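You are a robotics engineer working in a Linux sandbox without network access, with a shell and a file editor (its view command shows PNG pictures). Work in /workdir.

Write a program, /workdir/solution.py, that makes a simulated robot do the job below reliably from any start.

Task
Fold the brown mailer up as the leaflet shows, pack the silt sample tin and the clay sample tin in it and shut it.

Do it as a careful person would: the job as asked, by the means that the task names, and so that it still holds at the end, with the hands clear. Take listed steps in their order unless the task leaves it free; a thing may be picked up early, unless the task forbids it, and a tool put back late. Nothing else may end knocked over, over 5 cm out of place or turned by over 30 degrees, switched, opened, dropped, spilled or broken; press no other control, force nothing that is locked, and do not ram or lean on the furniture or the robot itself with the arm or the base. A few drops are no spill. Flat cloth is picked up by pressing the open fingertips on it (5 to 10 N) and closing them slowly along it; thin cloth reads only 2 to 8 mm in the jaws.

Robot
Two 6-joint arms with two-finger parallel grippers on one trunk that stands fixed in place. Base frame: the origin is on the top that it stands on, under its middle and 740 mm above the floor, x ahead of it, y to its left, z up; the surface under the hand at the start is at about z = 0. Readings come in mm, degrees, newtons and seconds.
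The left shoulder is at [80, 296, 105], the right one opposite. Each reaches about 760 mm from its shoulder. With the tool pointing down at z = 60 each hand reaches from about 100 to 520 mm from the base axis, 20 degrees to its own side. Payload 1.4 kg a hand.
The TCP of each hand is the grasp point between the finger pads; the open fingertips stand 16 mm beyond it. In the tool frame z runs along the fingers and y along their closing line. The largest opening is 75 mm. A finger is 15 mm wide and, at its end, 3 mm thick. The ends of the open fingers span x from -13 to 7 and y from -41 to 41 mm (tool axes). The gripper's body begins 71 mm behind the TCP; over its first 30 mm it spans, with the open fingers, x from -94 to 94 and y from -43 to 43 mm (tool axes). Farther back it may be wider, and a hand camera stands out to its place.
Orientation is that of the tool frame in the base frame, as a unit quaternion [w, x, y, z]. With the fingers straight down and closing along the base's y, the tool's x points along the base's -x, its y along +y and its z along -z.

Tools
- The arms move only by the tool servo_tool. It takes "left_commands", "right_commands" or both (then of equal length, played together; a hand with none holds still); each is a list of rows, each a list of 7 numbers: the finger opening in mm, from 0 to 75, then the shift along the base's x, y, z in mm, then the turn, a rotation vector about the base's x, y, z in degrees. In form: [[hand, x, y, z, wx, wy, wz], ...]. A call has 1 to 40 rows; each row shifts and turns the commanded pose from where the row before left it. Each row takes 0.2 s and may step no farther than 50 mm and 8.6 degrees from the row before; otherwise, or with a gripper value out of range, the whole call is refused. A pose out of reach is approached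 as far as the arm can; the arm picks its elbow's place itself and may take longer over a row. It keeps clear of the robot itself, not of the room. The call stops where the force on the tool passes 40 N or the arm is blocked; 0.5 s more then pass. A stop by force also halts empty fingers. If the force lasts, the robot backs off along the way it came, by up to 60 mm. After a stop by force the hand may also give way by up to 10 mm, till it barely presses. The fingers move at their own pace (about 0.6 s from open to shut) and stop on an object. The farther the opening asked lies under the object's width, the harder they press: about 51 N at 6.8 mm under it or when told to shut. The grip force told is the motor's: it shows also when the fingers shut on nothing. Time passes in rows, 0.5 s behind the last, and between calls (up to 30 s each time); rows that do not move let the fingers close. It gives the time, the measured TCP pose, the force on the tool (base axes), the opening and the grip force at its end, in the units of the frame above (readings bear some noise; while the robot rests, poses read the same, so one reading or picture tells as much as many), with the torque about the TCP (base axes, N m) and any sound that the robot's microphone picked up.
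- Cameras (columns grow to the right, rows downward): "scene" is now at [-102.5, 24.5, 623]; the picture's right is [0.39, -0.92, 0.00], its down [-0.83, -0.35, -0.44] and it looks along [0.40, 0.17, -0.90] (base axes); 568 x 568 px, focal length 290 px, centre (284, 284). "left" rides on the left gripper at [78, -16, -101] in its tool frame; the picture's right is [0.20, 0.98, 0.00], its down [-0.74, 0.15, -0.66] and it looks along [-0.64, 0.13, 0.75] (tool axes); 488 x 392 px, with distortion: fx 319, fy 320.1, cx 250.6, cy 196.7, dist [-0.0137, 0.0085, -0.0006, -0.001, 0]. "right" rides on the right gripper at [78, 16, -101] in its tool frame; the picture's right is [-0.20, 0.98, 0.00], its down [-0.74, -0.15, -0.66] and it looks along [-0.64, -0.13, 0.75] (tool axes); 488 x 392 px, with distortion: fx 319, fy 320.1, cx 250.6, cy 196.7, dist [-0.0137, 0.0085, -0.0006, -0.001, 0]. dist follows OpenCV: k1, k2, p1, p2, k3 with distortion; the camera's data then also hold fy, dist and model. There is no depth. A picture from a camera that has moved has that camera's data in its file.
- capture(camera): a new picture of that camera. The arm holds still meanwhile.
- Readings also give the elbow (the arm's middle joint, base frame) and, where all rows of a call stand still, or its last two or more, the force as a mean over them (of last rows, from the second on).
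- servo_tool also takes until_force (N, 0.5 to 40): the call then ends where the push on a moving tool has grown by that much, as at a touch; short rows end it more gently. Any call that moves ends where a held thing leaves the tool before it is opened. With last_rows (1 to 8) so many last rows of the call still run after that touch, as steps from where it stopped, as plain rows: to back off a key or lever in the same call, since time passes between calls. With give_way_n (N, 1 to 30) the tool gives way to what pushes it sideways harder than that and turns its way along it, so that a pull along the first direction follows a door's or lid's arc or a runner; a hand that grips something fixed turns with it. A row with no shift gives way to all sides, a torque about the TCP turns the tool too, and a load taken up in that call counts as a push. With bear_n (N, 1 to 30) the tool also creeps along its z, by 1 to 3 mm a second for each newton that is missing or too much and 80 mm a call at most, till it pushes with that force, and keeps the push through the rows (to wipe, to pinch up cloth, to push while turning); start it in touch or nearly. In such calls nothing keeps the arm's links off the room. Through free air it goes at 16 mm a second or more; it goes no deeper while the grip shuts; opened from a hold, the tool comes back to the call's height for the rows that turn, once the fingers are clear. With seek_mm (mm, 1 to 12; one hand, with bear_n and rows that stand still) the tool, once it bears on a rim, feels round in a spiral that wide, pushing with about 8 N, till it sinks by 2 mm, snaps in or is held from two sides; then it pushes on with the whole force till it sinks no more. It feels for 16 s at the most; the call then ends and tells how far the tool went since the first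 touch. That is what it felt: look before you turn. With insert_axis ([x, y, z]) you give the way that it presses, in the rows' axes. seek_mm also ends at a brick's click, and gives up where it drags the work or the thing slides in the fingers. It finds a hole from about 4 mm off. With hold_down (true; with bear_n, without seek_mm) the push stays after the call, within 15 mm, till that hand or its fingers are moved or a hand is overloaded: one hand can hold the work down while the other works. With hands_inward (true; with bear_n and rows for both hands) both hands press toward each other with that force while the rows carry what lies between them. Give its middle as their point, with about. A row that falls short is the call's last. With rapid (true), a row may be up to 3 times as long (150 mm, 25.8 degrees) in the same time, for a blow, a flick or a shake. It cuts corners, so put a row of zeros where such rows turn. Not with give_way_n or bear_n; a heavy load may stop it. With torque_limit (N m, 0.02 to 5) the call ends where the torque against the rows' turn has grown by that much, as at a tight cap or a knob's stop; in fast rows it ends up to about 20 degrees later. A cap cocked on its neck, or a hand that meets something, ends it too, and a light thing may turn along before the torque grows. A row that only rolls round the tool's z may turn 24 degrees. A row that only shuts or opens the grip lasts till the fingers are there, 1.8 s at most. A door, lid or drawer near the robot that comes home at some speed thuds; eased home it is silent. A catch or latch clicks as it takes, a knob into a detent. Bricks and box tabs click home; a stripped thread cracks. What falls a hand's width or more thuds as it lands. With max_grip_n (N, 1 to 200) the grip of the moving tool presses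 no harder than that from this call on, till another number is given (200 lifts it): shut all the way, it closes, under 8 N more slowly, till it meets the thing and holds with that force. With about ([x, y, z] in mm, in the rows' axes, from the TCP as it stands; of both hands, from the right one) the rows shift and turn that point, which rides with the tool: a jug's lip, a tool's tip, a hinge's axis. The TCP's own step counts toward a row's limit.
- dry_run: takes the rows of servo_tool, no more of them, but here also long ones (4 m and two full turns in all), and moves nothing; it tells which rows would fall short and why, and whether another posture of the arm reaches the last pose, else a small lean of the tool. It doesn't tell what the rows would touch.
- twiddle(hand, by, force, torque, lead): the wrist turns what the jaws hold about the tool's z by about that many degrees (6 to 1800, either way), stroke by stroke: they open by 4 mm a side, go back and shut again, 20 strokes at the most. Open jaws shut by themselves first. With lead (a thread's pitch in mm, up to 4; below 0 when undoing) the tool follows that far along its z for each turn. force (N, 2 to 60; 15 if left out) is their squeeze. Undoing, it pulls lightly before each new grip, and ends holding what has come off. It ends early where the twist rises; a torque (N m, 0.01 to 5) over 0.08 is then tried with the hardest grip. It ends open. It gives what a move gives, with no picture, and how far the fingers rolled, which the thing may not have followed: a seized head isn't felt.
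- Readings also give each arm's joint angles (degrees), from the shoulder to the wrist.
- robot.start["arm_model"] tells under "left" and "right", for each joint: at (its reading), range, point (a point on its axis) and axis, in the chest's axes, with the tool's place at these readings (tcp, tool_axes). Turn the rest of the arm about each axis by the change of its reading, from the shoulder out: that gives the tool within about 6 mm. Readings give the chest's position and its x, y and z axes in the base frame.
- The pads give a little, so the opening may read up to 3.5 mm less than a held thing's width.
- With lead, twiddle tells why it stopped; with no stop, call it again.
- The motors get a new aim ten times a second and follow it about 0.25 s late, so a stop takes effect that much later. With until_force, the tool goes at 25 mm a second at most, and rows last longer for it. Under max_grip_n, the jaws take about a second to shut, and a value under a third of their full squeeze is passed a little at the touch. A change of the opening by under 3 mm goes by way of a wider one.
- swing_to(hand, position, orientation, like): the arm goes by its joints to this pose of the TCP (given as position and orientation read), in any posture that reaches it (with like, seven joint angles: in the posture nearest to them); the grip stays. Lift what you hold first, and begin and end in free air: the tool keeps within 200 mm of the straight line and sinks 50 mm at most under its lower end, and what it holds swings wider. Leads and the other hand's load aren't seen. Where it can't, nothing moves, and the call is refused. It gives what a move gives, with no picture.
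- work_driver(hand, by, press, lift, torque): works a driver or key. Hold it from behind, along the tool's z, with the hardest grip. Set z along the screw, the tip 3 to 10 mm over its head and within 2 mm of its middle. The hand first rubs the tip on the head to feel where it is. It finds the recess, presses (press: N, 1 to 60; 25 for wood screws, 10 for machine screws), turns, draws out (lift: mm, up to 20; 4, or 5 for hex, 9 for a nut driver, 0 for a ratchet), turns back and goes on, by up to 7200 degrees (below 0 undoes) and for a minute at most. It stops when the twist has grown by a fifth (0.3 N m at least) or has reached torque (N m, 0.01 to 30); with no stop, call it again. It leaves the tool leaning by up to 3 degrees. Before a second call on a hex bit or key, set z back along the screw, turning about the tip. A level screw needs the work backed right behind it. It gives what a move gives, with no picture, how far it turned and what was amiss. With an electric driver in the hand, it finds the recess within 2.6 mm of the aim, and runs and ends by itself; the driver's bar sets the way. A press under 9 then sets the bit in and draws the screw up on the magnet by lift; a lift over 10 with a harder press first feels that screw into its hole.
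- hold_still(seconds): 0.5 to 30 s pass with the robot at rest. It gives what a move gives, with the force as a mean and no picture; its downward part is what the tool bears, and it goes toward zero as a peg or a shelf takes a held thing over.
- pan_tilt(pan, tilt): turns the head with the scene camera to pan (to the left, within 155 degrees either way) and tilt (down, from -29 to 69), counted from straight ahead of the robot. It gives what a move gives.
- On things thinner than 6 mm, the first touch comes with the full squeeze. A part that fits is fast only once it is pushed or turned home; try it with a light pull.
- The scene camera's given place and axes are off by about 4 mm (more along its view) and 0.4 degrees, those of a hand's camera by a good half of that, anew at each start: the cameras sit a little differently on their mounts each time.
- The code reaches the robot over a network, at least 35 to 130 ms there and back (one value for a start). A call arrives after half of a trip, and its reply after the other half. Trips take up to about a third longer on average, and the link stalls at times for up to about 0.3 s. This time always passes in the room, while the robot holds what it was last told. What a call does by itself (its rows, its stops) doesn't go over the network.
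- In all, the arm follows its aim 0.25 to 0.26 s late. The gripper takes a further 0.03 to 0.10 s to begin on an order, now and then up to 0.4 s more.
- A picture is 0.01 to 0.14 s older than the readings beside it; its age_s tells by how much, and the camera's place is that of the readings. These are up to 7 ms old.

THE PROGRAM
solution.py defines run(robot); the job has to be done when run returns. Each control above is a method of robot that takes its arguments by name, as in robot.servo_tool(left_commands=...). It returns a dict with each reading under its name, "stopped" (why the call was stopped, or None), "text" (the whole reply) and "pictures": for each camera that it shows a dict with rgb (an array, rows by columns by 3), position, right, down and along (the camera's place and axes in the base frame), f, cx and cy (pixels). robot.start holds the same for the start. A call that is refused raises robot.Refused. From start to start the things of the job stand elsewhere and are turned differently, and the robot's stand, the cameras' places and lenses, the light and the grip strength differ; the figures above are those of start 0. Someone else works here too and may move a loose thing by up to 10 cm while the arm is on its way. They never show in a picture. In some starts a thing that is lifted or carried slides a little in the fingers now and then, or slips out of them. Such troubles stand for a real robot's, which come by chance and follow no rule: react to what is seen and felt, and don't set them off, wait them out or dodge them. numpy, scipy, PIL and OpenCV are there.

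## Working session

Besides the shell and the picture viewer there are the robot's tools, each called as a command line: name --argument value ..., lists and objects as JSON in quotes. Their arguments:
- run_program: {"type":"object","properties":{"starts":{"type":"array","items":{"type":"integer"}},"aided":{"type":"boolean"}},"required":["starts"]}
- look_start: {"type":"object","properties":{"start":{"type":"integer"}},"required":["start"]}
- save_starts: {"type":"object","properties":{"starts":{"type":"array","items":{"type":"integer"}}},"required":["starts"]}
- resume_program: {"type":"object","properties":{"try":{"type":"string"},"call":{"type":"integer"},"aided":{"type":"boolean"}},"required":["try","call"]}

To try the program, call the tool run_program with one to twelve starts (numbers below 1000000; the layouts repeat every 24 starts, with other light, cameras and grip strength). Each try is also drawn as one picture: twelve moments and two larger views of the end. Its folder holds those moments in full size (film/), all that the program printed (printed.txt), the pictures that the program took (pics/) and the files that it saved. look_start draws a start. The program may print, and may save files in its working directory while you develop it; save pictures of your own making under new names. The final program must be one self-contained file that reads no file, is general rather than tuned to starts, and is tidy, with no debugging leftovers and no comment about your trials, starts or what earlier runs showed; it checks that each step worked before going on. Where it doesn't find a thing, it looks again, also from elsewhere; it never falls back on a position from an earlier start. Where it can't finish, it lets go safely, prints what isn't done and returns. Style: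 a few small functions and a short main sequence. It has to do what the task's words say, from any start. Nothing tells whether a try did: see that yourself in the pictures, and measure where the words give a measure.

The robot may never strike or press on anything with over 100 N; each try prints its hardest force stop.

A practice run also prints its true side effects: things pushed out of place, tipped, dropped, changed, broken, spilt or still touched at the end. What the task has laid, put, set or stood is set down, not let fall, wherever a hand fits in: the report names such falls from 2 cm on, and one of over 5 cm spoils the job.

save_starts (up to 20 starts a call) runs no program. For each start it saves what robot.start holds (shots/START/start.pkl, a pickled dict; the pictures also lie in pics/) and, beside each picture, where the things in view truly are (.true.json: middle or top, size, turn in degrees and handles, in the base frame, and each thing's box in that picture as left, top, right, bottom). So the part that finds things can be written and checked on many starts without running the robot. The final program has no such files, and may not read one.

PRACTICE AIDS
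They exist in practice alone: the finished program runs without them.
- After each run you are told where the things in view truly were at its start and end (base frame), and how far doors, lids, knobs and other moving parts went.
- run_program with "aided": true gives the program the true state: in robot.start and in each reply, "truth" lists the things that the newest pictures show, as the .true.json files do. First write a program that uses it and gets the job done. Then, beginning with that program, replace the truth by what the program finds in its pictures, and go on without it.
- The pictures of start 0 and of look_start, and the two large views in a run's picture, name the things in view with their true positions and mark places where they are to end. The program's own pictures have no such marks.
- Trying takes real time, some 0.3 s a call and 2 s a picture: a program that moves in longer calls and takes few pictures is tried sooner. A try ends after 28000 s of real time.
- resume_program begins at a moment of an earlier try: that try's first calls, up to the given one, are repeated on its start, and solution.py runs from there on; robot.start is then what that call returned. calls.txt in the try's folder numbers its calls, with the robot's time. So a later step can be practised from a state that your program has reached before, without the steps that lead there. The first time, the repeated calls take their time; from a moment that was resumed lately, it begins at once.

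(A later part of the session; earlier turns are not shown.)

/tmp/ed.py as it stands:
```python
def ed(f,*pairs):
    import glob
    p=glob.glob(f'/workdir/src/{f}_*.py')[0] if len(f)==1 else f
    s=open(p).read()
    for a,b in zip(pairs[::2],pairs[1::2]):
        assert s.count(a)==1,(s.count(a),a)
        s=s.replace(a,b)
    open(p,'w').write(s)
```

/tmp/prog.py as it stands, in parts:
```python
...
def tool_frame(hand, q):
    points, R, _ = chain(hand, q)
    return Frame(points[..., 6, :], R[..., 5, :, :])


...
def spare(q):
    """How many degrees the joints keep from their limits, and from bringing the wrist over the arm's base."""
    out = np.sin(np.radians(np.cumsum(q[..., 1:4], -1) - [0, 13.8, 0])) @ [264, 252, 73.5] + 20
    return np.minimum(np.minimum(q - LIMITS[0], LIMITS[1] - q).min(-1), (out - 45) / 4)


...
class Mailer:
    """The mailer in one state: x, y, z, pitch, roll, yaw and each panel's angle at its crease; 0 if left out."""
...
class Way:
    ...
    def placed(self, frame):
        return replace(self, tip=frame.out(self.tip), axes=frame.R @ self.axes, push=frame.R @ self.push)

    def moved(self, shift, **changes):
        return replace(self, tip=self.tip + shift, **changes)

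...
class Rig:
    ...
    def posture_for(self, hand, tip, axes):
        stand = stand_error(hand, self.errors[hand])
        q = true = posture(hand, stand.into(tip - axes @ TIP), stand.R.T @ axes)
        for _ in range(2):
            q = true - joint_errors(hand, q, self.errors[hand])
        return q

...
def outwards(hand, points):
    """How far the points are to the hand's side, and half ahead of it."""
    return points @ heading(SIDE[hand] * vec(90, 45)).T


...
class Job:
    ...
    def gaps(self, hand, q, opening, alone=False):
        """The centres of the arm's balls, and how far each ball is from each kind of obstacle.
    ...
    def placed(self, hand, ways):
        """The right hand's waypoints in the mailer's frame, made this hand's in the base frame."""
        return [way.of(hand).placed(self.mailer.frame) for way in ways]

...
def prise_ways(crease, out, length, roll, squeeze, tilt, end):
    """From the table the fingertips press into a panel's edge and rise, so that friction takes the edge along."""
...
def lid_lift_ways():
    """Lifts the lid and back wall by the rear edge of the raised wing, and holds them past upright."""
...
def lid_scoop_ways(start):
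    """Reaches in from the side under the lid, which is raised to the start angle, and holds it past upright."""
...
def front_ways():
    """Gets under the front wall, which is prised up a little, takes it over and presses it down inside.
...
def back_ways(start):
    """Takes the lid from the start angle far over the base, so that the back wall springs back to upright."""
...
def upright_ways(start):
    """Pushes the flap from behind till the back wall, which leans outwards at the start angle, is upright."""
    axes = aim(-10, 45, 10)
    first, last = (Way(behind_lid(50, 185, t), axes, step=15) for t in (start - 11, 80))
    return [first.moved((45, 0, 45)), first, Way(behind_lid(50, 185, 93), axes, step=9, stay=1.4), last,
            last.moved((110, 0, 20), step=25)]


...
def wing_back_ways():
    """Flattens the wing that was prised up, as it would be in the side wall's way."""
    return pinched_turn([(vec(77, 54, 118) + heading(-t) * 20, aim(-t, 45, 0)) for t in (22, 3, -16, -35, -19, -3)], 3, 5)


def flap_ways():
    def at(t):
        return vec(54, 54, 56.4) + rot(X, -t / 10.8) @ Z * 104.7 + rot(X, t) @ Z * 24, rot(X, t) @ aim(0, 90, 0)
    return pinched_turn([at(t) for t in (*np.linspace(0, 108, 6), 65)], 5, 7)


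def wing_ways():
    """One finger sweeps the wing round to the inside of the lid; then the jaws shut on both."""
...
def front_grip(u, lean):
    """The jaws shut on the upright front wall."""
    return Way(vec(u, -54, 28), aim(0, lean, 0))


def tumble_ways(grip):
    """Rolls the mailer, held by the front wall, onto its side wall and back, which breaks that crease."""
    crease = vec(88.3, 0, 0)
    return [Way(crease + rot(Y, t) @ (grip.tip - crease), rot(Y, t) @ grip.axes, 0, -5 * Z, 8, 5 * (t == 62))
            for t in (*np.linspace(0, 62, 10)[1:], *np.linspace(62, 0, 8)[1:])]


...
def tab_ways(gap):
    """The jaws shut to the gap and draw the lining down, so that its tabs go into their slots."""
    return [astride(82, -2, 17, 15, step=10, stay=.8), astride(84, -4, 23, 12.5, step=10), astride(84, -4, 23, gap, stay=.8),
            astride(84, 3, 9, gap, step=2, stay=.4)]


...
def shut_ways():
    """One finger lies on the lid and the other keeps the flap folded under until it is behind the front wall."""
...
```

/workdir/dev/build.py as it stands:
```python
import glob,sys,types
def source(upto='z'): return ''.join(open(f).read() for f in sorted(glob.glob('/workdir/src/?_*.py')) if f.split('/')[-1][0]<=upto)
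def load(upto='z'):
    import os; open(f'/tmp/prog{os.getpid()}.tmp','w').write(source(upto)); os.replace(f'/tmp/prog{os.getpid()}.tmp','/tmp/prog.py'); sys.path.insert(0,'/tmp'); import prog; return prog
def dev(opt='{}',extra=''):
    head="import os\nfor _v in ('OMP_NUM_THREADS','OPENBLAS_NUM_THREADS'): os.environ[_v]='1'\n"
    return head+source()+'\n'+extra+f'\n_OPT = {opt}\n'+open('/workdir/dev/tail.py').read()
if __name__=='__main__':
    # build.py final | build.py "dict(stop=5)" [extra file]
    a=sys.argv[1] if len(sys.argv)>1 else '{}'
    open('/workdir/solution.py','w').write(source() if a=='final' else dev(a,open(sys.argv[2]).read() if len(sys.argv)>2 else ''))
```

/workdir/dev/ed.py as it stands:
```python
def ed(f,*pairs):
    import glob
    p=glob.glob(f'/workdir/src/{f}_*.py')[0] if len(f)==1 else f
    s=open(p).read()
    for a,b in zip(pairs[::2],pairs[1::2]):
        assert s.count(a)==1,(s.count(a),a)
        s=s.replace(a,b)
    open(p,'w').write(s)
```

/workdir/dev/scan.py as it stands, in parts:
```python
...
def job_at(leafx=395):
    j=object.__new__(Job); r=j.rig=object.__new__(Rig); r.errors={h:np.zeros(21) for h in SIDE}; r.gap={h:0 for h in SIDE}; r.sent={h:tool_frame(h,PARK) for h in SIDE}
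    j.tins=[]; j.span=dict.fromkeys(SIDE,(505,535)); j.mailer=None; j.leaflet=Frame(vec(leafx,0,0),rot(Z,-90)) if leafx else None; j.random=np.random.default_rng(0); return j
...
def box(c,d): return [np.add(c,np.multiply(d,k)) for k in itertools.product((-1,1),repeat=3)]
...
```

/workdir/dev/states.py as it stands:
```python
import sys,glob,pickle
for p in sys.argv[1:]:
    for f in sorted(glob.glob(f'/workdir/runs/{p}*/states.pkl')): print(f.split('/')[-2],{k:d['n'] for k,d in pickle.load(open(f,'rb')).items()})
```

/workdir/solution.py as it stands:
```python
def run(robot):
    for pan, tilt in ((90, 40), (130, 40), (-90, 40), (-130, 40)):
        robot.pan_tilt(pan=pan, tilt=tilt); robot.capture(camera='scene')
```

View /tmp/m.png

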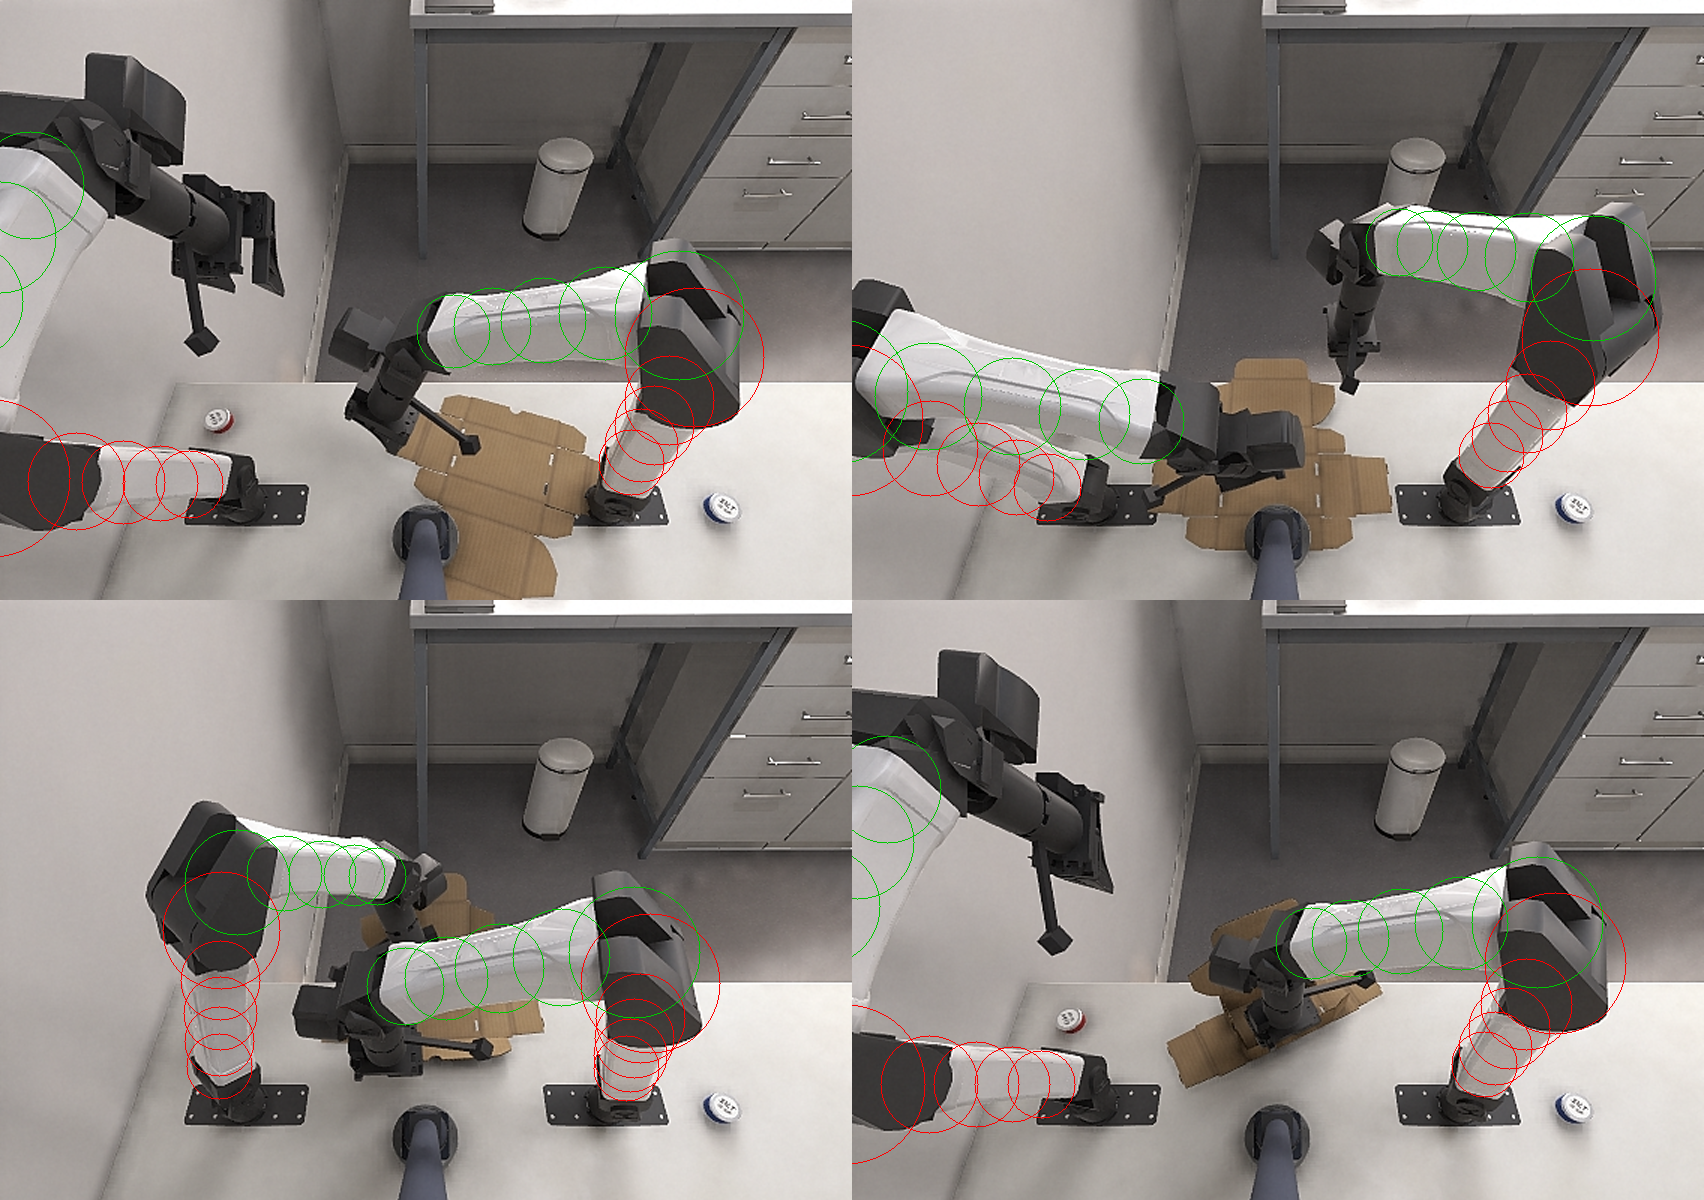

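```bash
cd /workdir/dev; cat scan.py; cat mock2.py | head -120
```

```text
import build,itertools; P=build.load(); from prog import *
np.set_printoptions(precision=0,suppress=True,linewidth=200)
def job_at(leafx=395):
    j=object.__new__(Job); r=j.rig=object.__new__(Rig); r.errors={h:np.zeros(21) for h in SIDE}; r.gap={h:0 for h in SIDE}; r.sent={h:tool_frame(h,PARK) for h in SIDE}
    j.tins=[]; j.span=dict.fromkeys(SIDE,(505,535)); j.mailer=None; j.leaflet=Frame(vec(leafx,0,0),rot(Z,-90)) if leafx else None; j.random=np.random.default_rng(0); return j
def dense(ways,n=2):
    o=[ways[0]]
    for a,b in zip(ways,ways[1:]): o+=[Way(f.p,f.R,b.gap) for f,_ in between(Frame(a.tip,a.axes),Frame(b.tip,b.axes),0,40)]
    return o
def marg(j,pose,hand,ways,other=None):
    """self, other, table, leaf, joint"""
    j.mailer=Mailer(dict(zip(('x','y','yaw'),pose))); o=OTHER[hand]; j.rig.sent[o]=tool_frame(o,PARK)
    if other is not None: w=other.placed(j.mailer.frame); j.rig.sent[o]=tool_frame(o,j.rig.posture_for(o,w.tip,w.axes))
    W=[w.placed(j.mailer.frame) for w in ways]; q=j.rig.posture_for(hand,np.array([w.tip for w in W]),np.array([w.axes for w in W])); j.mailer=None
    g=j.gaps(hand,q,max(w.gap for w in ways))[1]; g[:,IS_FINGER,3]=99; g=g.min((0,1)); return np.r_[g[[0,1]],g[[3,6]].min(),g[5],spare(q).min()]
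def box(c,d): return [np.add(c,np.multiply(d,k)) for k in itertools.product((-1,1),repeat=3)]
def worst(j,poses,*a): return np.min([marg(j,p,*a) for p in poses],0)
def pinw(tip,axes): return [Way(vec(*tip),axes),Way(vec(*tip)+Z*45,axes)]
if __name__=='__main__':
    j=job_at()
    pr=prise_ways(vec(77,168,0),0,43,-90,10,.35,50); pr+=[pr[0].moved(Z*45)]; ll=lid_lift_ways(); ll+=[ll[0].moved(Z*45)]
    for c in ((95,0,-90),(105,0,-90),(105,10,-84),(110,0,-90),(110,10,-84)):
        B=box(c,(10,15,5)); p1=pinw((-10,165,3),aim(-150,25,-90)); p2=pinw((-20,-5,3),aim(210,15,-45))
        print(c,'pin1',worst(j,B,'left',p1),'prise',worst(j,B,'right',pr,p1[0]),'pin2',worst(j,B,'left',p2),'lift',worst(j,B,'right',ll,p2[0]))
"""mock: a perfect robot; look() and calibration do nothing; the first picture is the start's"""
import sys,os,pickle,json,time; sys.path.insert(0,'/workdir/dev'); os.environ['OMP_NUM_THREADS']=os.environ['OPENBLAS_NUM_THREADS']='1'
import build
def make(st,opt='{}',extra=''):
    G={'__name__':'sol'}; import types; M=types.ModuleType('sol'); sys.modules['sol']=M; G=M.__dict__
    src=build.dev(opt,extra); open('/tmp/sol.py','w').write(src); exec(compile(src,'/tmp/sol.py','exec'),G); G['_OPT']['mock']=1; np=G['np']; S=M
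    start=pickle.load(open(f'/workdir/shots/{st}/start.pkl','rb')); T={t['name']:t for t in json.load(open(f'/workdir/shots/{st}/pics/000_scene.true.json'))['things']}
    TT={t['name']:t for c in ('left','right','scene') for t in json.load(open(f'/workdir/shots/{st}/pics/000_{c}.true.json'))['things']}
    class Mock:
        class Refused(Exception): pass
        def __init__(s):
            s.start=start; s.t=0; s.g={h:75 for h in S.SIDE}; s.pics=0; s.worst={}
            s.f={h:S.Frame(S.vec(*start[h+'_position']),S.Rotation.from_quat(np.roll(start[h+'_orientation'],-1)).as_matrix()) for h in S.SIDE}
        def reply(s):
            r=dict(text='',stopped=None,clock=s.t)
            for h,f in s.f.items():
                r[h+'_position']=f.p; r[h+'_orientation']=np.roll(S.Rotation.from_matrix(f.R).as_quat(),1); r[h+'_joint angles']=[0]*7; r[h+'_wrist_force']=[0,0,0]
                r[h+'_finger_gap']=s.g[h] if s.g[h]>0 else 45 if s.held.get(h) else 2.3
            return r
        held={}; tins=[]
        def grab(s,h,g):
            p=S.true_tool(h,s.f[h],S._D.job.rig.errors[h]).out(S.TIP)
            if g==0 and s.g[h]>50:
                n=len(s.tins); s.tins=[t for t in s.tins if S.norm(t-p)>15]; s.held[h]=len(s.tins)<n
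            if g>50 and s.held.get(h): s.held[h]=False; s.tins.append(p*[1,1,0])
        def servo_tool(s,**kw):
            rows={h:kw[h+'_commands'] for h in S.SIDE if h+'_commands' in kw}; job=S._D.job
            for h,v in rows.items():
                Q=[]
                for r in np.array(v):
                    assert S.norm(r[1:4])<=50 and S.norm(r[4:])<=8.6 and 0<=r[0]<=75,r; f=s.f[h]; s.f[h]=f=S.Frame(f.p+r[1:4],S.from_rotvec(r[4:])@f.R); s.grab(h,r[0]); s.g[h]=r[0]; Q.append(S.posture(h,f.p,f.R))
                Q=np.array(Q); g=job.gaps(h,Q,s.g[h])[1]; w=S._where()
                if 'travel' not in w: g[:,S.IS_FINGER,2:5]=99; g[:,:,2]=99
                m=np.r_[g.min((0,1)),S.spare(Q).min()]; bad={k:round(x) for k,x,l in zip(('self','other','card','table','tin','leaf','wall','joint'),m,(3,6,3,3,3,10,0,3)) if x<l}
                c=S.ball_centres(h,Q,s.g[h]); wy=(np.abs(c[...,1])+S.BALL_RADIUS).max()
                if wy>495 and job.span[h][0]<506: bad['wide']=round(wy)
                if bad: S._say('  MOCK',h,w[:50],bad)
            s.t+=.6+.2*len(v); return s.reply()
        def hold_still(s,seconds): s.t+=seconds; return s.reply()
        def capture(s,camera): return dict(text='',pictures={camera:start['pictures'][camera]})
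        def __getattr__(s,n): return lambda **kw:s.reply()
    mock=Mock()
    def look(job,**k): mock.pics+=1; return 1
    S.Job.look=look
    def survey(job):
        first=job.rig.picture('scene',data=start['pictures']['scene'])[0]; job.leaflet=S.find_leaflet(first)
        t=T['brown mailer']; job.mailer=S.Mailer(dict(x=t['centre'][0],y=t['centre'][1],yaw=t['yaw'])); job.table=S.table_map(first,job.mailer)
        job.tins=[S.vec(*t['centre'][:2],0) for t in (TT['silt sample tin'],TT['clay sample tin'])]; mock.tins=list(job.tins); S.note_tins(job,None); S.widen_span(job,job.mailer.frame.out(S.EDGE_POINT))
        job.park(*S.SIDE)
    def learn(job):
        for h in S.SIDE:
            for q in S.spread_views(job,h,7):
                try: job.travel(h,q); mock.pics+=1
                except S.NoWay: S._say('MOCK view skipped')
            job.park(h)
    S.STEPS=tuple((n,{'survey':survey,'learn_errors':learn}.get(f.__name__,f),*a) for n,f,*a in S.STEPS)
    _fl=S.find_leaflet; S.find_leaflet=lambda p:None if S._D.job.mailer else _fl(p)
    S.find_tins=lambda p:list(mock.tins); S.Job.picture=lambda j,c:None
    S.Rig.land=lambda r,h,w:(r.follow(h,[w]),np.zeros(3))[1]; S.Rig.pin=lambda r,h,w:r.follow(h,[w])
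    S.Rig.clicks=property(lambda r:S._D.n*2,lambda r,v:None)
    return S,mock
if __name__=='__main__':
    os.makedirs(f'/tmp/w{os.getpid()}',exist_ok=True); os.chdir(f'/tmp/w{os.getpid()}')
    for st in sys.argv[2:]:
        S,mock=make(int(st),sys.argv[1]); t0=time.time(); print('#',st,end=' '); S.run(mock); print('   pics',mock.pics,'cpu',round(time.time()-t0),'pushes',sum(' push ' in l for l in S._D.lines))
        os.rename('trace.txt',f'/tmp/trace{st}.txt')
```

```bash
cd /workdir/dev; python3 - <<'E'
from ed import ed
ed('e',"gaps[..., 6] = (self.span[hand] - outwards(hand, true)).min(-1)","gaps[..., 6] = (self.span[hand] - outwards(hand, true)).min(-1) - ELBOW_CORNERS",
 "FAR = 999.\n","ELBOW_CORNERS = 38 * np.isin(BALL_RADIUS, (50, 42))  # how much farther than its balls the elbow may touch a wall\nFAR = 999.\n",
 "dict.fromkeys(SIDE, (505, 535))","dict.fromkeys(SIDE, (497, 535))")
E
cat > rec.py <<'E'
from scan import *
def marg(j,pose,hand,ways,other=None):
    j.mailer=Mailer(dict(zip(('x','y','yaw'),pose))); o=OTHER[hand]; j.rig.sent[o]=tool_frame(o,PARK)
    if other is not None: w=other.of(o).placed(j.mailer.frame); j.rig.sent[o]=tool_frame(o,j.rig.posture_for(o,w.tip,w.axes))
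    W=[w.of(hand).placed(j.mailer.frame) for w in ways]; q=j.rig.posture_for(hand,np.array([w.tip for w in W]),np.array([w.axes for w in W])); j.mailer=None
    g=j.gaps(hand,q,max(w.gap for w in ways))[1]; g[:,IS_FINGER,3]=99; g=g.min((0,1)); return np.r_[g[[0,1,3,5,6]],spare(q).min()]
def worst(j,poses,*a): return np.min([marg(j,p,*a) for p in poses],0)
j=job_at(); j.span=dict.fromkeys(SIDE,(497,999))
H=front_grip(40,30); up=lambda w,z=45:[w.moved(Z*z),w]
p1=Way(vec(-48,150,3),aim(180,19,-60)); p2=Way(vec(-48,12,3),aim(230,23,-35)); p3=Way(vec(-41,28,3),aim(135,25,60)); p4=Way(vec(-155,10,3),aim(180,20,90))
if __name__=='__main__':
  B=(102,4,-94.5); E=(182,28,-92); Sd=(225,0,-62); Ld=(215,45,-86); F=(225,-25,-89)
  for n,p,h,w,o in (('pin1',B,'left',up(p1.of('left')),None),('prise',B,'right',prise_ways(vec(77,168,0),0,43,-90,10,.35,50),p1.of('left')),('pin2',B,'left',up(p2.of('left')),None),('lift',B,'right',lid_lift_ways(),p2.of('left')),('scoop',B,'right',lid_scoop_ways(15),p2.of('left')),
   ('slide',B,'right',up(Way(vec(74,29,7),aim(20,27,0),56)),None),('slideL',B,'left',up(Way(vec(74,29,7),aim(20,27,0),56)),None),('pin3',F,'left',up(p3.of('left')),None),('front',F,'right',front_ways(),p3.of('left')),
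   ('pin4',(162,10,-90),'left',up(p4.of('left')),None),('back',(162,10,-90),'right',back_ways(45),p4.of('left')),('grip',(162,10,-90),'right',up(front_grip(25,0)),None),('gripL',(162,10,-90),'left',up(H),None),
   ('over',E,'right',BACK_EAR_OVER,H),('home',E,'right',BACK_EAR_HOME,H),('fear',E,'right',FRONT_EAR_HOME,H),('upright',E,'right',upright_ways(72),H),('wingb',E,'right',wing_back_ways(),H),('holdE',E,'left',up(H),None),
   ('tumble',Sd,'right',tumble_ways(front_grip(25,0)),None),('sideup',Sd,'right',SIDE_UP,H),('again',Sd,'right',SIDE_UP_AGAIN,H),('lining',Sd,'right',LINING_DOWN+SIDE_LEAVE+tab_ways(8),H),('holdS',Sd,'left',up(H),None),('gripS',Sd,'left',up(front_grip(25,0)),None),
   ('flap',Ld,'right',flap_ways(),H),('wing',Ld,'right',wing_ways(),H),('holdL',Ld,'left',up(H),None),('shut',(215,-45,-94),'right',shut_ways(),None)):
    print(f'{n:8}',marg(j,p,h,w,o),worst(j,box(p,(6,6,3)),h,w,o))
E
python3 rec.py
```

```text
pin1     [128. 197.  61.  88. 118.  19.] [119. 185.  61.  77. 104.  15.]
prise    [118.  23.  67.  67. 142.  16.] [103.  17.  67.  55. 131.  15.]
pin2     [ 17. 211.  63. 244.  86.  39.] [ 10. 202.  63. 237.  77.  37.]
lift     [100.  50.  46.  -4.  23.  24.] [ 84.  48.  46. -17.   7.  22.]
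scoop    [46. 44. 24. 62. 96. 25.] [30. 44. 24. 49. 81. 20.]
slide    [ 32. 245.  60. 214.  42.  31.] [ 15. 233.  60. 206.  28.  29.]
slideL   [ 62. 239.  60. 205.  55.  33.] [ 44. 227.  60. 197.  40.  30.]
pin3     [141. 159.  56.  62. 188.  25.] [134. 148.  56.  52. 186.  22.]
front    [ 23.  17.  67. 174. 193.  22.] [ 17.  17.  67. 168. 190.  20.]
pin4     [ 28. 364.  57. 143.  74.  27.] [ 23. 353.  57. 125.  60.  23.]
back     [ 97. 167.  76.  20.  97.  17.] [ 86. 162.  76.   6.  84.  16.]
grip     [ 41. 111.  97. 263. 191.  20.] [ 35. 101.  97. 257. 183.  19.]
gripL    [  9. 244.  74. 263.  30.  32.] [  2. 235.  74. 254.  21.  31.]
over     [ 58. 132.  20.  37.  98.  16.] [ 41. 132.  20.  26.  86.  11.]
home     [ 49.  30.  29. 143. -23.  13.] [ 40.  30.  29. 124. -46.  11.]
fear     [ 23.  17.  31. 201. -24.  19.] [  6.  17.  31. 193. -36.  15.]
upright  [134.  51.  99. 128.  57.  23.] [117.  51.  99. 120.  44.  20.]
wingb    [ 48.  73.  99. 119.  10.  16.] [ 38.  73.  99. 102.  -7.  11.]
holdE    [ 15. 256.  74. 243.  23.  31.] [  4. 248.  74. 234.  14.  30.]
tumble   [ 86. 148.  34.  82.  97.  11.] [ 79. 138.  34.  64.  84.   1.]
sideup   [64. 16. 78. 36. 53. 31.] [52.  9. 78. 21. 41. 28.]
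again    [ 55.  36.  77. 109.  59.  27.] [42. 29. 77. 95. 47. 23.]
lining   [ 62.   4.  35. 106.  44.  32.] [54. -3. 35. 96. 35. 30.]
holdS    [ 57. 194.  74. 219.  82.  42.] [ 45. 183.  74. 213.  71.  39.]
gripS    [ 95.  82.  97. 183. 195.  17.] [ 83.  71.  97. 175. 193.  16.]
flap     [28. 68. 80. 80. 76.  8.] [10. 68. 80. 65. 61.  3.]
wing     [84. 64. 26. 49. 93.  8.] [67. 64. 26. 20. 82.  8.]
holdL    [ 25. 259.  74. 218.  29.  31.] [ 13. 250.  74. 211.  19.  30.]
shut     [ 47. 156.  99. 157.  61.  21.] [ 36. 143.  99. 151.  54.  20.]
```

```bash
cd /workdir/dev; python3 states.py 087 | grep "88\|85"; python3 build.py "dict(tries=1,stop=10,resume='087_start88',snap='scene',trace=lambda job,where:where.startswith('stroke<play_stroke<fold_ears') and job.mailer['right back ear']<0)"; grep -c . ../solution.py
```

```text
087_start74 {0: 0, 1: 8, 2: 82, 3: 111, 4: 111, 5: 236, 6: 311, 7: 354, 8: 411, 9: 443, 10: 485, 11: 521, 12: 559, 13: 594, 14: 632, 15: 657, 16: 676, 17: 687, 18: 687}
087_start76 {0: 0, 1: 8, 2: 82, 3: 97, 4: 97, 5: 221, 6: 296, 7: 345, 8: 407, 9: 443, 10: 485, 11: 521, 12: 556, 13: 591, 14: 629, 15: 657, 16: 676, 17: 686, 18: 686}
087_start85 {0: 0, 1: 8, 2: 82, 3: 97, 4: 97, 5: 236, 6: 311, 7: 355, 8: 414, 9: 448, 10: 521, 11: 575}
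087_start88 {0: 0, 1: 8, 2: 84, 3: 99, 4: 99, 5: 225, 6: 300, 7: 344, 8: 403, 9: 435, 10: 536, 11: 572, 12: 607, 13: 643, 14: 686, 15: 714, 16: 733, 17: 744, 18: 744}
1736
```

resume_program --try "087_start88" --call 435 --aided true

```text
start 88: the program ran to its end; ended at 820 s after 64 calls; force stops 0; side effects: none; picture: runs/089_start88/film.png
truly, at the start (base frame, mm): brown mailer middle [120.0, 101.0, 2.0], turned -95.0 degrees; silt sample tin middle [156.0, 460.0, 12.0], turned -62.0 degrees; brown mailer inside top [124.0, 101.0, 3.0], turned -95.0 degrees; clay sample tin middle [58.0, -170.0, 12.0], turned 152.0 degrees; brown mailer left lid wing middle [290.0, 184.0, 2.0], turned to 0.0 degrees (shut 90.0, open 0.0); brown mailer left back ear middle [209.0, 202.0, 2.0], turned to 0.0 degrees (shut 90.0, open 0.0); brown mailer tuck flap middle [357.0, 81.0, 2.0], turned to -0.0 degrees (shut 90.0, open 0.0); mailer leaflet middle [519.0, 67.0, 133.0], turned -86.0 degrees; brown mailer lid middle [281.0, 87.0, 2.0], turned to -0.0 degrees (shut 90.0, open 0.0); brown mailer left inner wall middle [135.0, 277.0, 2.0], turned to 0.0 degrees (shut 90.0, open 0.0); brown mailer left wall top middle [132.0, 247.0, 2.0], turned to 0.0 degrees (shut 90.0, open 0.0); brown mailer left outer wall middle [130.0, 217.0, 2.0], turned to -0.0 degrees (shut 90.0, open 0.0); brown mailer back wall middle [201.0, 94.0, 2.0], turned to -0.0 degrees (shut 90.0, open 0.0); brown mailer right lid wing middle [274.0, -9.0, 2.0], turned to 0.0 degrees (shut 90.0, open 0.0); brown mailer right back ear middle [191.0, -14.0, 2.0], turned to 0.0 degrees (shut 90.0, open 0.0); brown mailer left front ear middle [49.0, 216.0, 2.0], turned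 to -0.0 degrees (shut 90.0, open 0.0)
truly, at the end (base frame, mm): brown mailer middle [188.0, 42.0, 2.0], turned -89.0 degrees; brown mailer inside top [192.0, 42.0, 3.0], turned -89.0 degrees; clay sample tin middle [227.0, -406.0, 12.0], turned 152.0 degrees; brown mailer left lid wing middle [244.0, 140.0, 110.0], turned to 0.2 degrees (shut 90.0, open 0.0); brown mailer tuck flap middle [249.0, 43.0, 185.0], turned to 0.1 degrees (shut 90.0, open 0.0); brown mailer left back ear middle [246.0, 151.0, 27.0], turned to -12.9 degrees (shut 90.0, open 0.0); brown mailer right lid wing middle [251.0, -54.0, 110.0], turned to -6.3 degrees (shut 90.0, open 0.0); brown mailer lid middle [246.0, 43.0, 109.0], turned to 0.7 degrees (shut 90.0, open 0.0); brown mailer left inner wall middle [183.0, 219.0, 2.0], turned to 0.8 degrees (shut 90.0, open 0.0); brown mailer left wall top middle [184.0, 189.0, 2.0], turned to -0.8 degrees (shut 90.0, open 0.0); brown mailer left outer wall middle [185.0, 158.0, 2.0], turned to 0.6 degrees (shut 90.0, open 0.0); brown mailer right back ear middle [245.0, -65.0, 28.0], turned to 3.2 degrees (shut 90.0, open 0.0); brown mailer right inner wall middle [192.0, -135.0, 2.0], turned to 0.0 degrees (shut 90.0, open 0.0); brown mailer back wall middle [243.0, 43.0, 29.0], turned to 87.3 degrees (shut 90.0, open 0.0); brown mailer left front ear middle [117.0, 143.0, 28.0], turned to -40.6 degrees (shut 90.0, open 0.0); brown mailer right wall top middle [192.0, -105.0, 2.0], turned to 0.3 degrees (shut 90.0, open 0.0)
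truly, parts that move: brown mailer left lid wing turns from 90 (shut) to 0 (open) degrees: 0 at the start, -0.1 to 0.3 on the way, 0.2 at the end; brown mailer left back ear turns from 90 (shut) to 0 (open) degrees: 0 at the start, -27.7 to 0.2 on the way, -12.9 at the end; brown mailer tuck flap turns from 90 (shut) to 0 (open) degrees: -0 at the start, -0.2 to 0.1 on the way, 0.1 at the end; brown mailer lid turns from 90 (shut) to 0 (open) degrees: -0 at the start, -0 to 11.7 on the way, 0.7 at the end; brown mailer left inner wall turns from 90 (shut) to 0 (open) degrees: 0 at the start, 0 to 1.1 on the way, 0.8 at the end; brown mailer left wall top turns from 90 (shut) to 0 (open) degrees: 0 at the start, -0.9 to 0 on the way, -0.8 at the end; brown mailer left outer wall turns from 90 (shut) to 0 (open) degrees: -0 at the start, -0.1 to 2 on the way, 0.6 at the end; brown mailer back wall turns from 90 (shut) to 0 (open) degrees: -0 at the start, -0.1 to 147.6 on the way, 87.3 at the end
resumed 087_start88 9 0.75
trouble 9 497 Trouble('the right back ear panel does not stay folded') ['fold_ears:1854', 'check:1690'] front=92 back=87 lfea=-41 lbea=-13 rfea=87 rbea=3 rwi=-6 @188,42,-89
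FAILED 9 Trouble(Trouble('the right back ear panel does not stay folded')) ['persist:1995'] front=92 back=87 lfea=-41 lbea=-13 rfea=87 rbea=3 rwi=-6 @188,42,-89
```

```bash
cd /workdir/dev; grep " way \|stroke" ../runs/089_start88/trace.txt | sed 's/lfea=-41 lbea=-13 rfea=-41//' | cut -c1-200 | head -14; python3 view.py 089 -p $(grep " way " ../runs/089_start88/trace.txt | head -9 | cut -d' ' -f1); sed -n 1,60p ../src/b_things.py
```

```text
439  stroke take_hold<fold_ears<persist l [-41.8 -53.8  26.7] F[-1.8 -0.9 -0.8] g2.4 front=90 back=87  rbea=-13 rwi=32 @176,10,-90
440  stroke carry<fold_ears<persist l [-45.  -53.9  25.1] F[  1.9  -1.2 -11.2] g2.4 front=90 back=87  rbea=-13 rwi=32 @193,31,-91
444   look 0.93 err [-8.3 -1.  -0.5] back 89  approach<play_stroke<fold_ears<persist
446     way [97.8 90.  21.6] r [99.2 95.6 26.7] F[-0.3  0.2 -1.1] g0.0 front=90 back=87  rbea=-13 rwi=32 @193,31,-91
448     way [105.4  82.7  22. ] r [111.   82.   26.6] F[ 2.1 -2.2  0.7] g0.0 front=90 back=87  rbea=-13 rwi=32 @193,31,-91
450     way [114.5  72.6  22.6] r [119.7  71.2  28.1] F[ 2.  -1.   0.1] g0.0 front=90 back=87  rbea=-13 rwi=32 @193,31,-91
452     way [119.   59.6  23.2] r [121.7  61.   27.5] F[ 0.8 -1.6 -0.3] g0.0 front=90 back=87  rwi=32 @193,31,-91
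454     way [117.7  44.9  24. ] r [119.4  48.3  27.9] F[ 1.  -2.8  1.1] g0.0 front=90 back=88  rbea=17 rwi=32 @193,30,-91
456     way [110.3  32.   24.7] r [109.4  42.3  26.2] F[ 0.2 -3.5 -1.4] g0.0 front=91 back=96  rbea=22 rwi=32 @192,30,-92
458     way [99.8 24.2 25.1] r [99.3 40.8 27.1] F[-2.7 -3.8 -1. ] g0.0 front=93 back=96  rbea=22 rwi=32 @189,29,-93 tilt2
460     way [86.5 20.9 25.3] r [84.5 41.4 32. ] F[-0.7 -5.7  1.3] g0.0 front=96 back=97  rbea=22 rwi=32 @187,28,-94 tilt5
462     way [98.4 23.6 25.1] r [97.5 37.2 28.6] F[ 0.3 -3.2 -0.7] g0.0 front=94 back=97  rbea=21 rwi=32 @187,28,-95 tilt4
464     way [113.9  36.7  24.4] r [113.9  42.   29.7] F[-0.1  3.5 -1. ] g0.0 front=91 back=91  rbea=8 rwi=32 @187,28,-95
466     way [138.9  36.7  54.4] r [139.   41.3  58. ] F[1.1 0.5 1.5] g0.0 front=91 back=88  rbea=7 rwi=32 @187,28,-94
# ---------------------------------------------------------------- the things' shapes

CARD = 3
TIN_RADIUS, TIN_HEIGHT = 23.5, 23
LEAFLET_LEAN = 26.8
SHEET = Frame(vec(0, 0, 0), rot(X, 90 - LEAFLET_LEAN))  # the printed face, from the middle of its foot


def cut_out():
    """The panels: parent, a point of the crease, the bearing from the crease outwards, outline."""
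    def box(u0, u1, v0, v1):
        return [(u0, v0), (u1, v0), (u1, v1), (u0, v1)]
    flap = [(72, 213.6), (72, 236), (69, 250), (62, 258), (52, 262)]
    ear = [(85, 56), (130, 56), (133, 60), (133, 90), (109, 105), (85, 106.5)]
    wing = [(77, 109.5), (85, 112), (95, 119), (108, 134), (120, 152), (120, 186), (77, 205)]
    panels = {'base': (None, (0, 0), 0, box(-88.3, 88.3, -54, 54)),
              'front': ('base', (0, -54), -90, box(-85, 85, -108.5, -54)),
              'back': ('base', (0, 54), 90, box(-85, 85, 54, 108.9)),
              'lid': ('back', (0, 108.9), 90, box(-77, 77, 108.9, 213.6)),
              'flap': ('lid', (0, 213.6), 90, flap + [(-u, v) for u, v in flap[::-1]])}
    for hand, s in SIDE.items():
        for name, parent, u, outline in (
                ('front ear', 'front', 85, np.multiply(ear, [1, -1])), ('back ear', 'back', 85, ear),
                ('wing', 'lid', 77, wing), ('wall', 'base', 88.3, box(88.3, 143.3, -54.3, 54.3)),
                ('rim', f'{hand} wall', 143.3, box(143.3, 150.2, -50.5, 50.5)),
                ('lining', f'{hand} rim', 150.2, [(150.2, -50.5), (202, -48), (202, 48), (150.2, 50.5)])):
            panels[f'{hand} {name}'] = (parent, (-s * u, 0), 90 + 90 * s, np.multiply(outline, [-s, 1]))
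    return {name: (parent, vec(*crease, CARD / 2), np.cross(heading(out), Z), np.insert(vec(*outline), 2, 0, axis=1))
            for name, (parent, crease, out, outline) in panels.items()}


PANELS = cut_out()


def edge_samples(step=4):
    """Points along all the panels' edges, the edges' directions there, and the panels' numbers."""
    rows = []
    for number, (*_, outline) in enumerate(PANELS.values()):
        for a, b in zip(outline, np.roll(outline, -1, 0)):
            n = round(norm(b - a) / step)
            rows += [(*(a + (b - a) * (k + .5) / n), *((b - a) / norm(b - a)), number) for k in range(n)]
    rows = np.array(rows)
    return rows[:, :3], rows[:, 3:6], rows[:, 6].astype(int)


EDGE_POINT, EDGE_ALONG, EDGE_PANEL = edge_samples()


def pose_misses(poses, goal):
    return np.stack([poses[..., 0] - goal[0], poses[..., 1] - goal[1], wrap(poses[..., 2] - goal[2])], -1)


class Mailer:
    """The mailer in one state: x, y, z, pitch, roll, yaw and each panel's angle at its crease; 0 if left out."""

    def __init__(self, state):
        self.state = state
        self.frame = Frame(vec(self['x'], self['y'], self['z']),
                           rot(Z, self['yaw']) @ rot(X, self['pitch']) @ rot(Y, self['roll']))
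        self.pose, self.panels = vec(self['x'], self['y'], self['yaw']), {}
```

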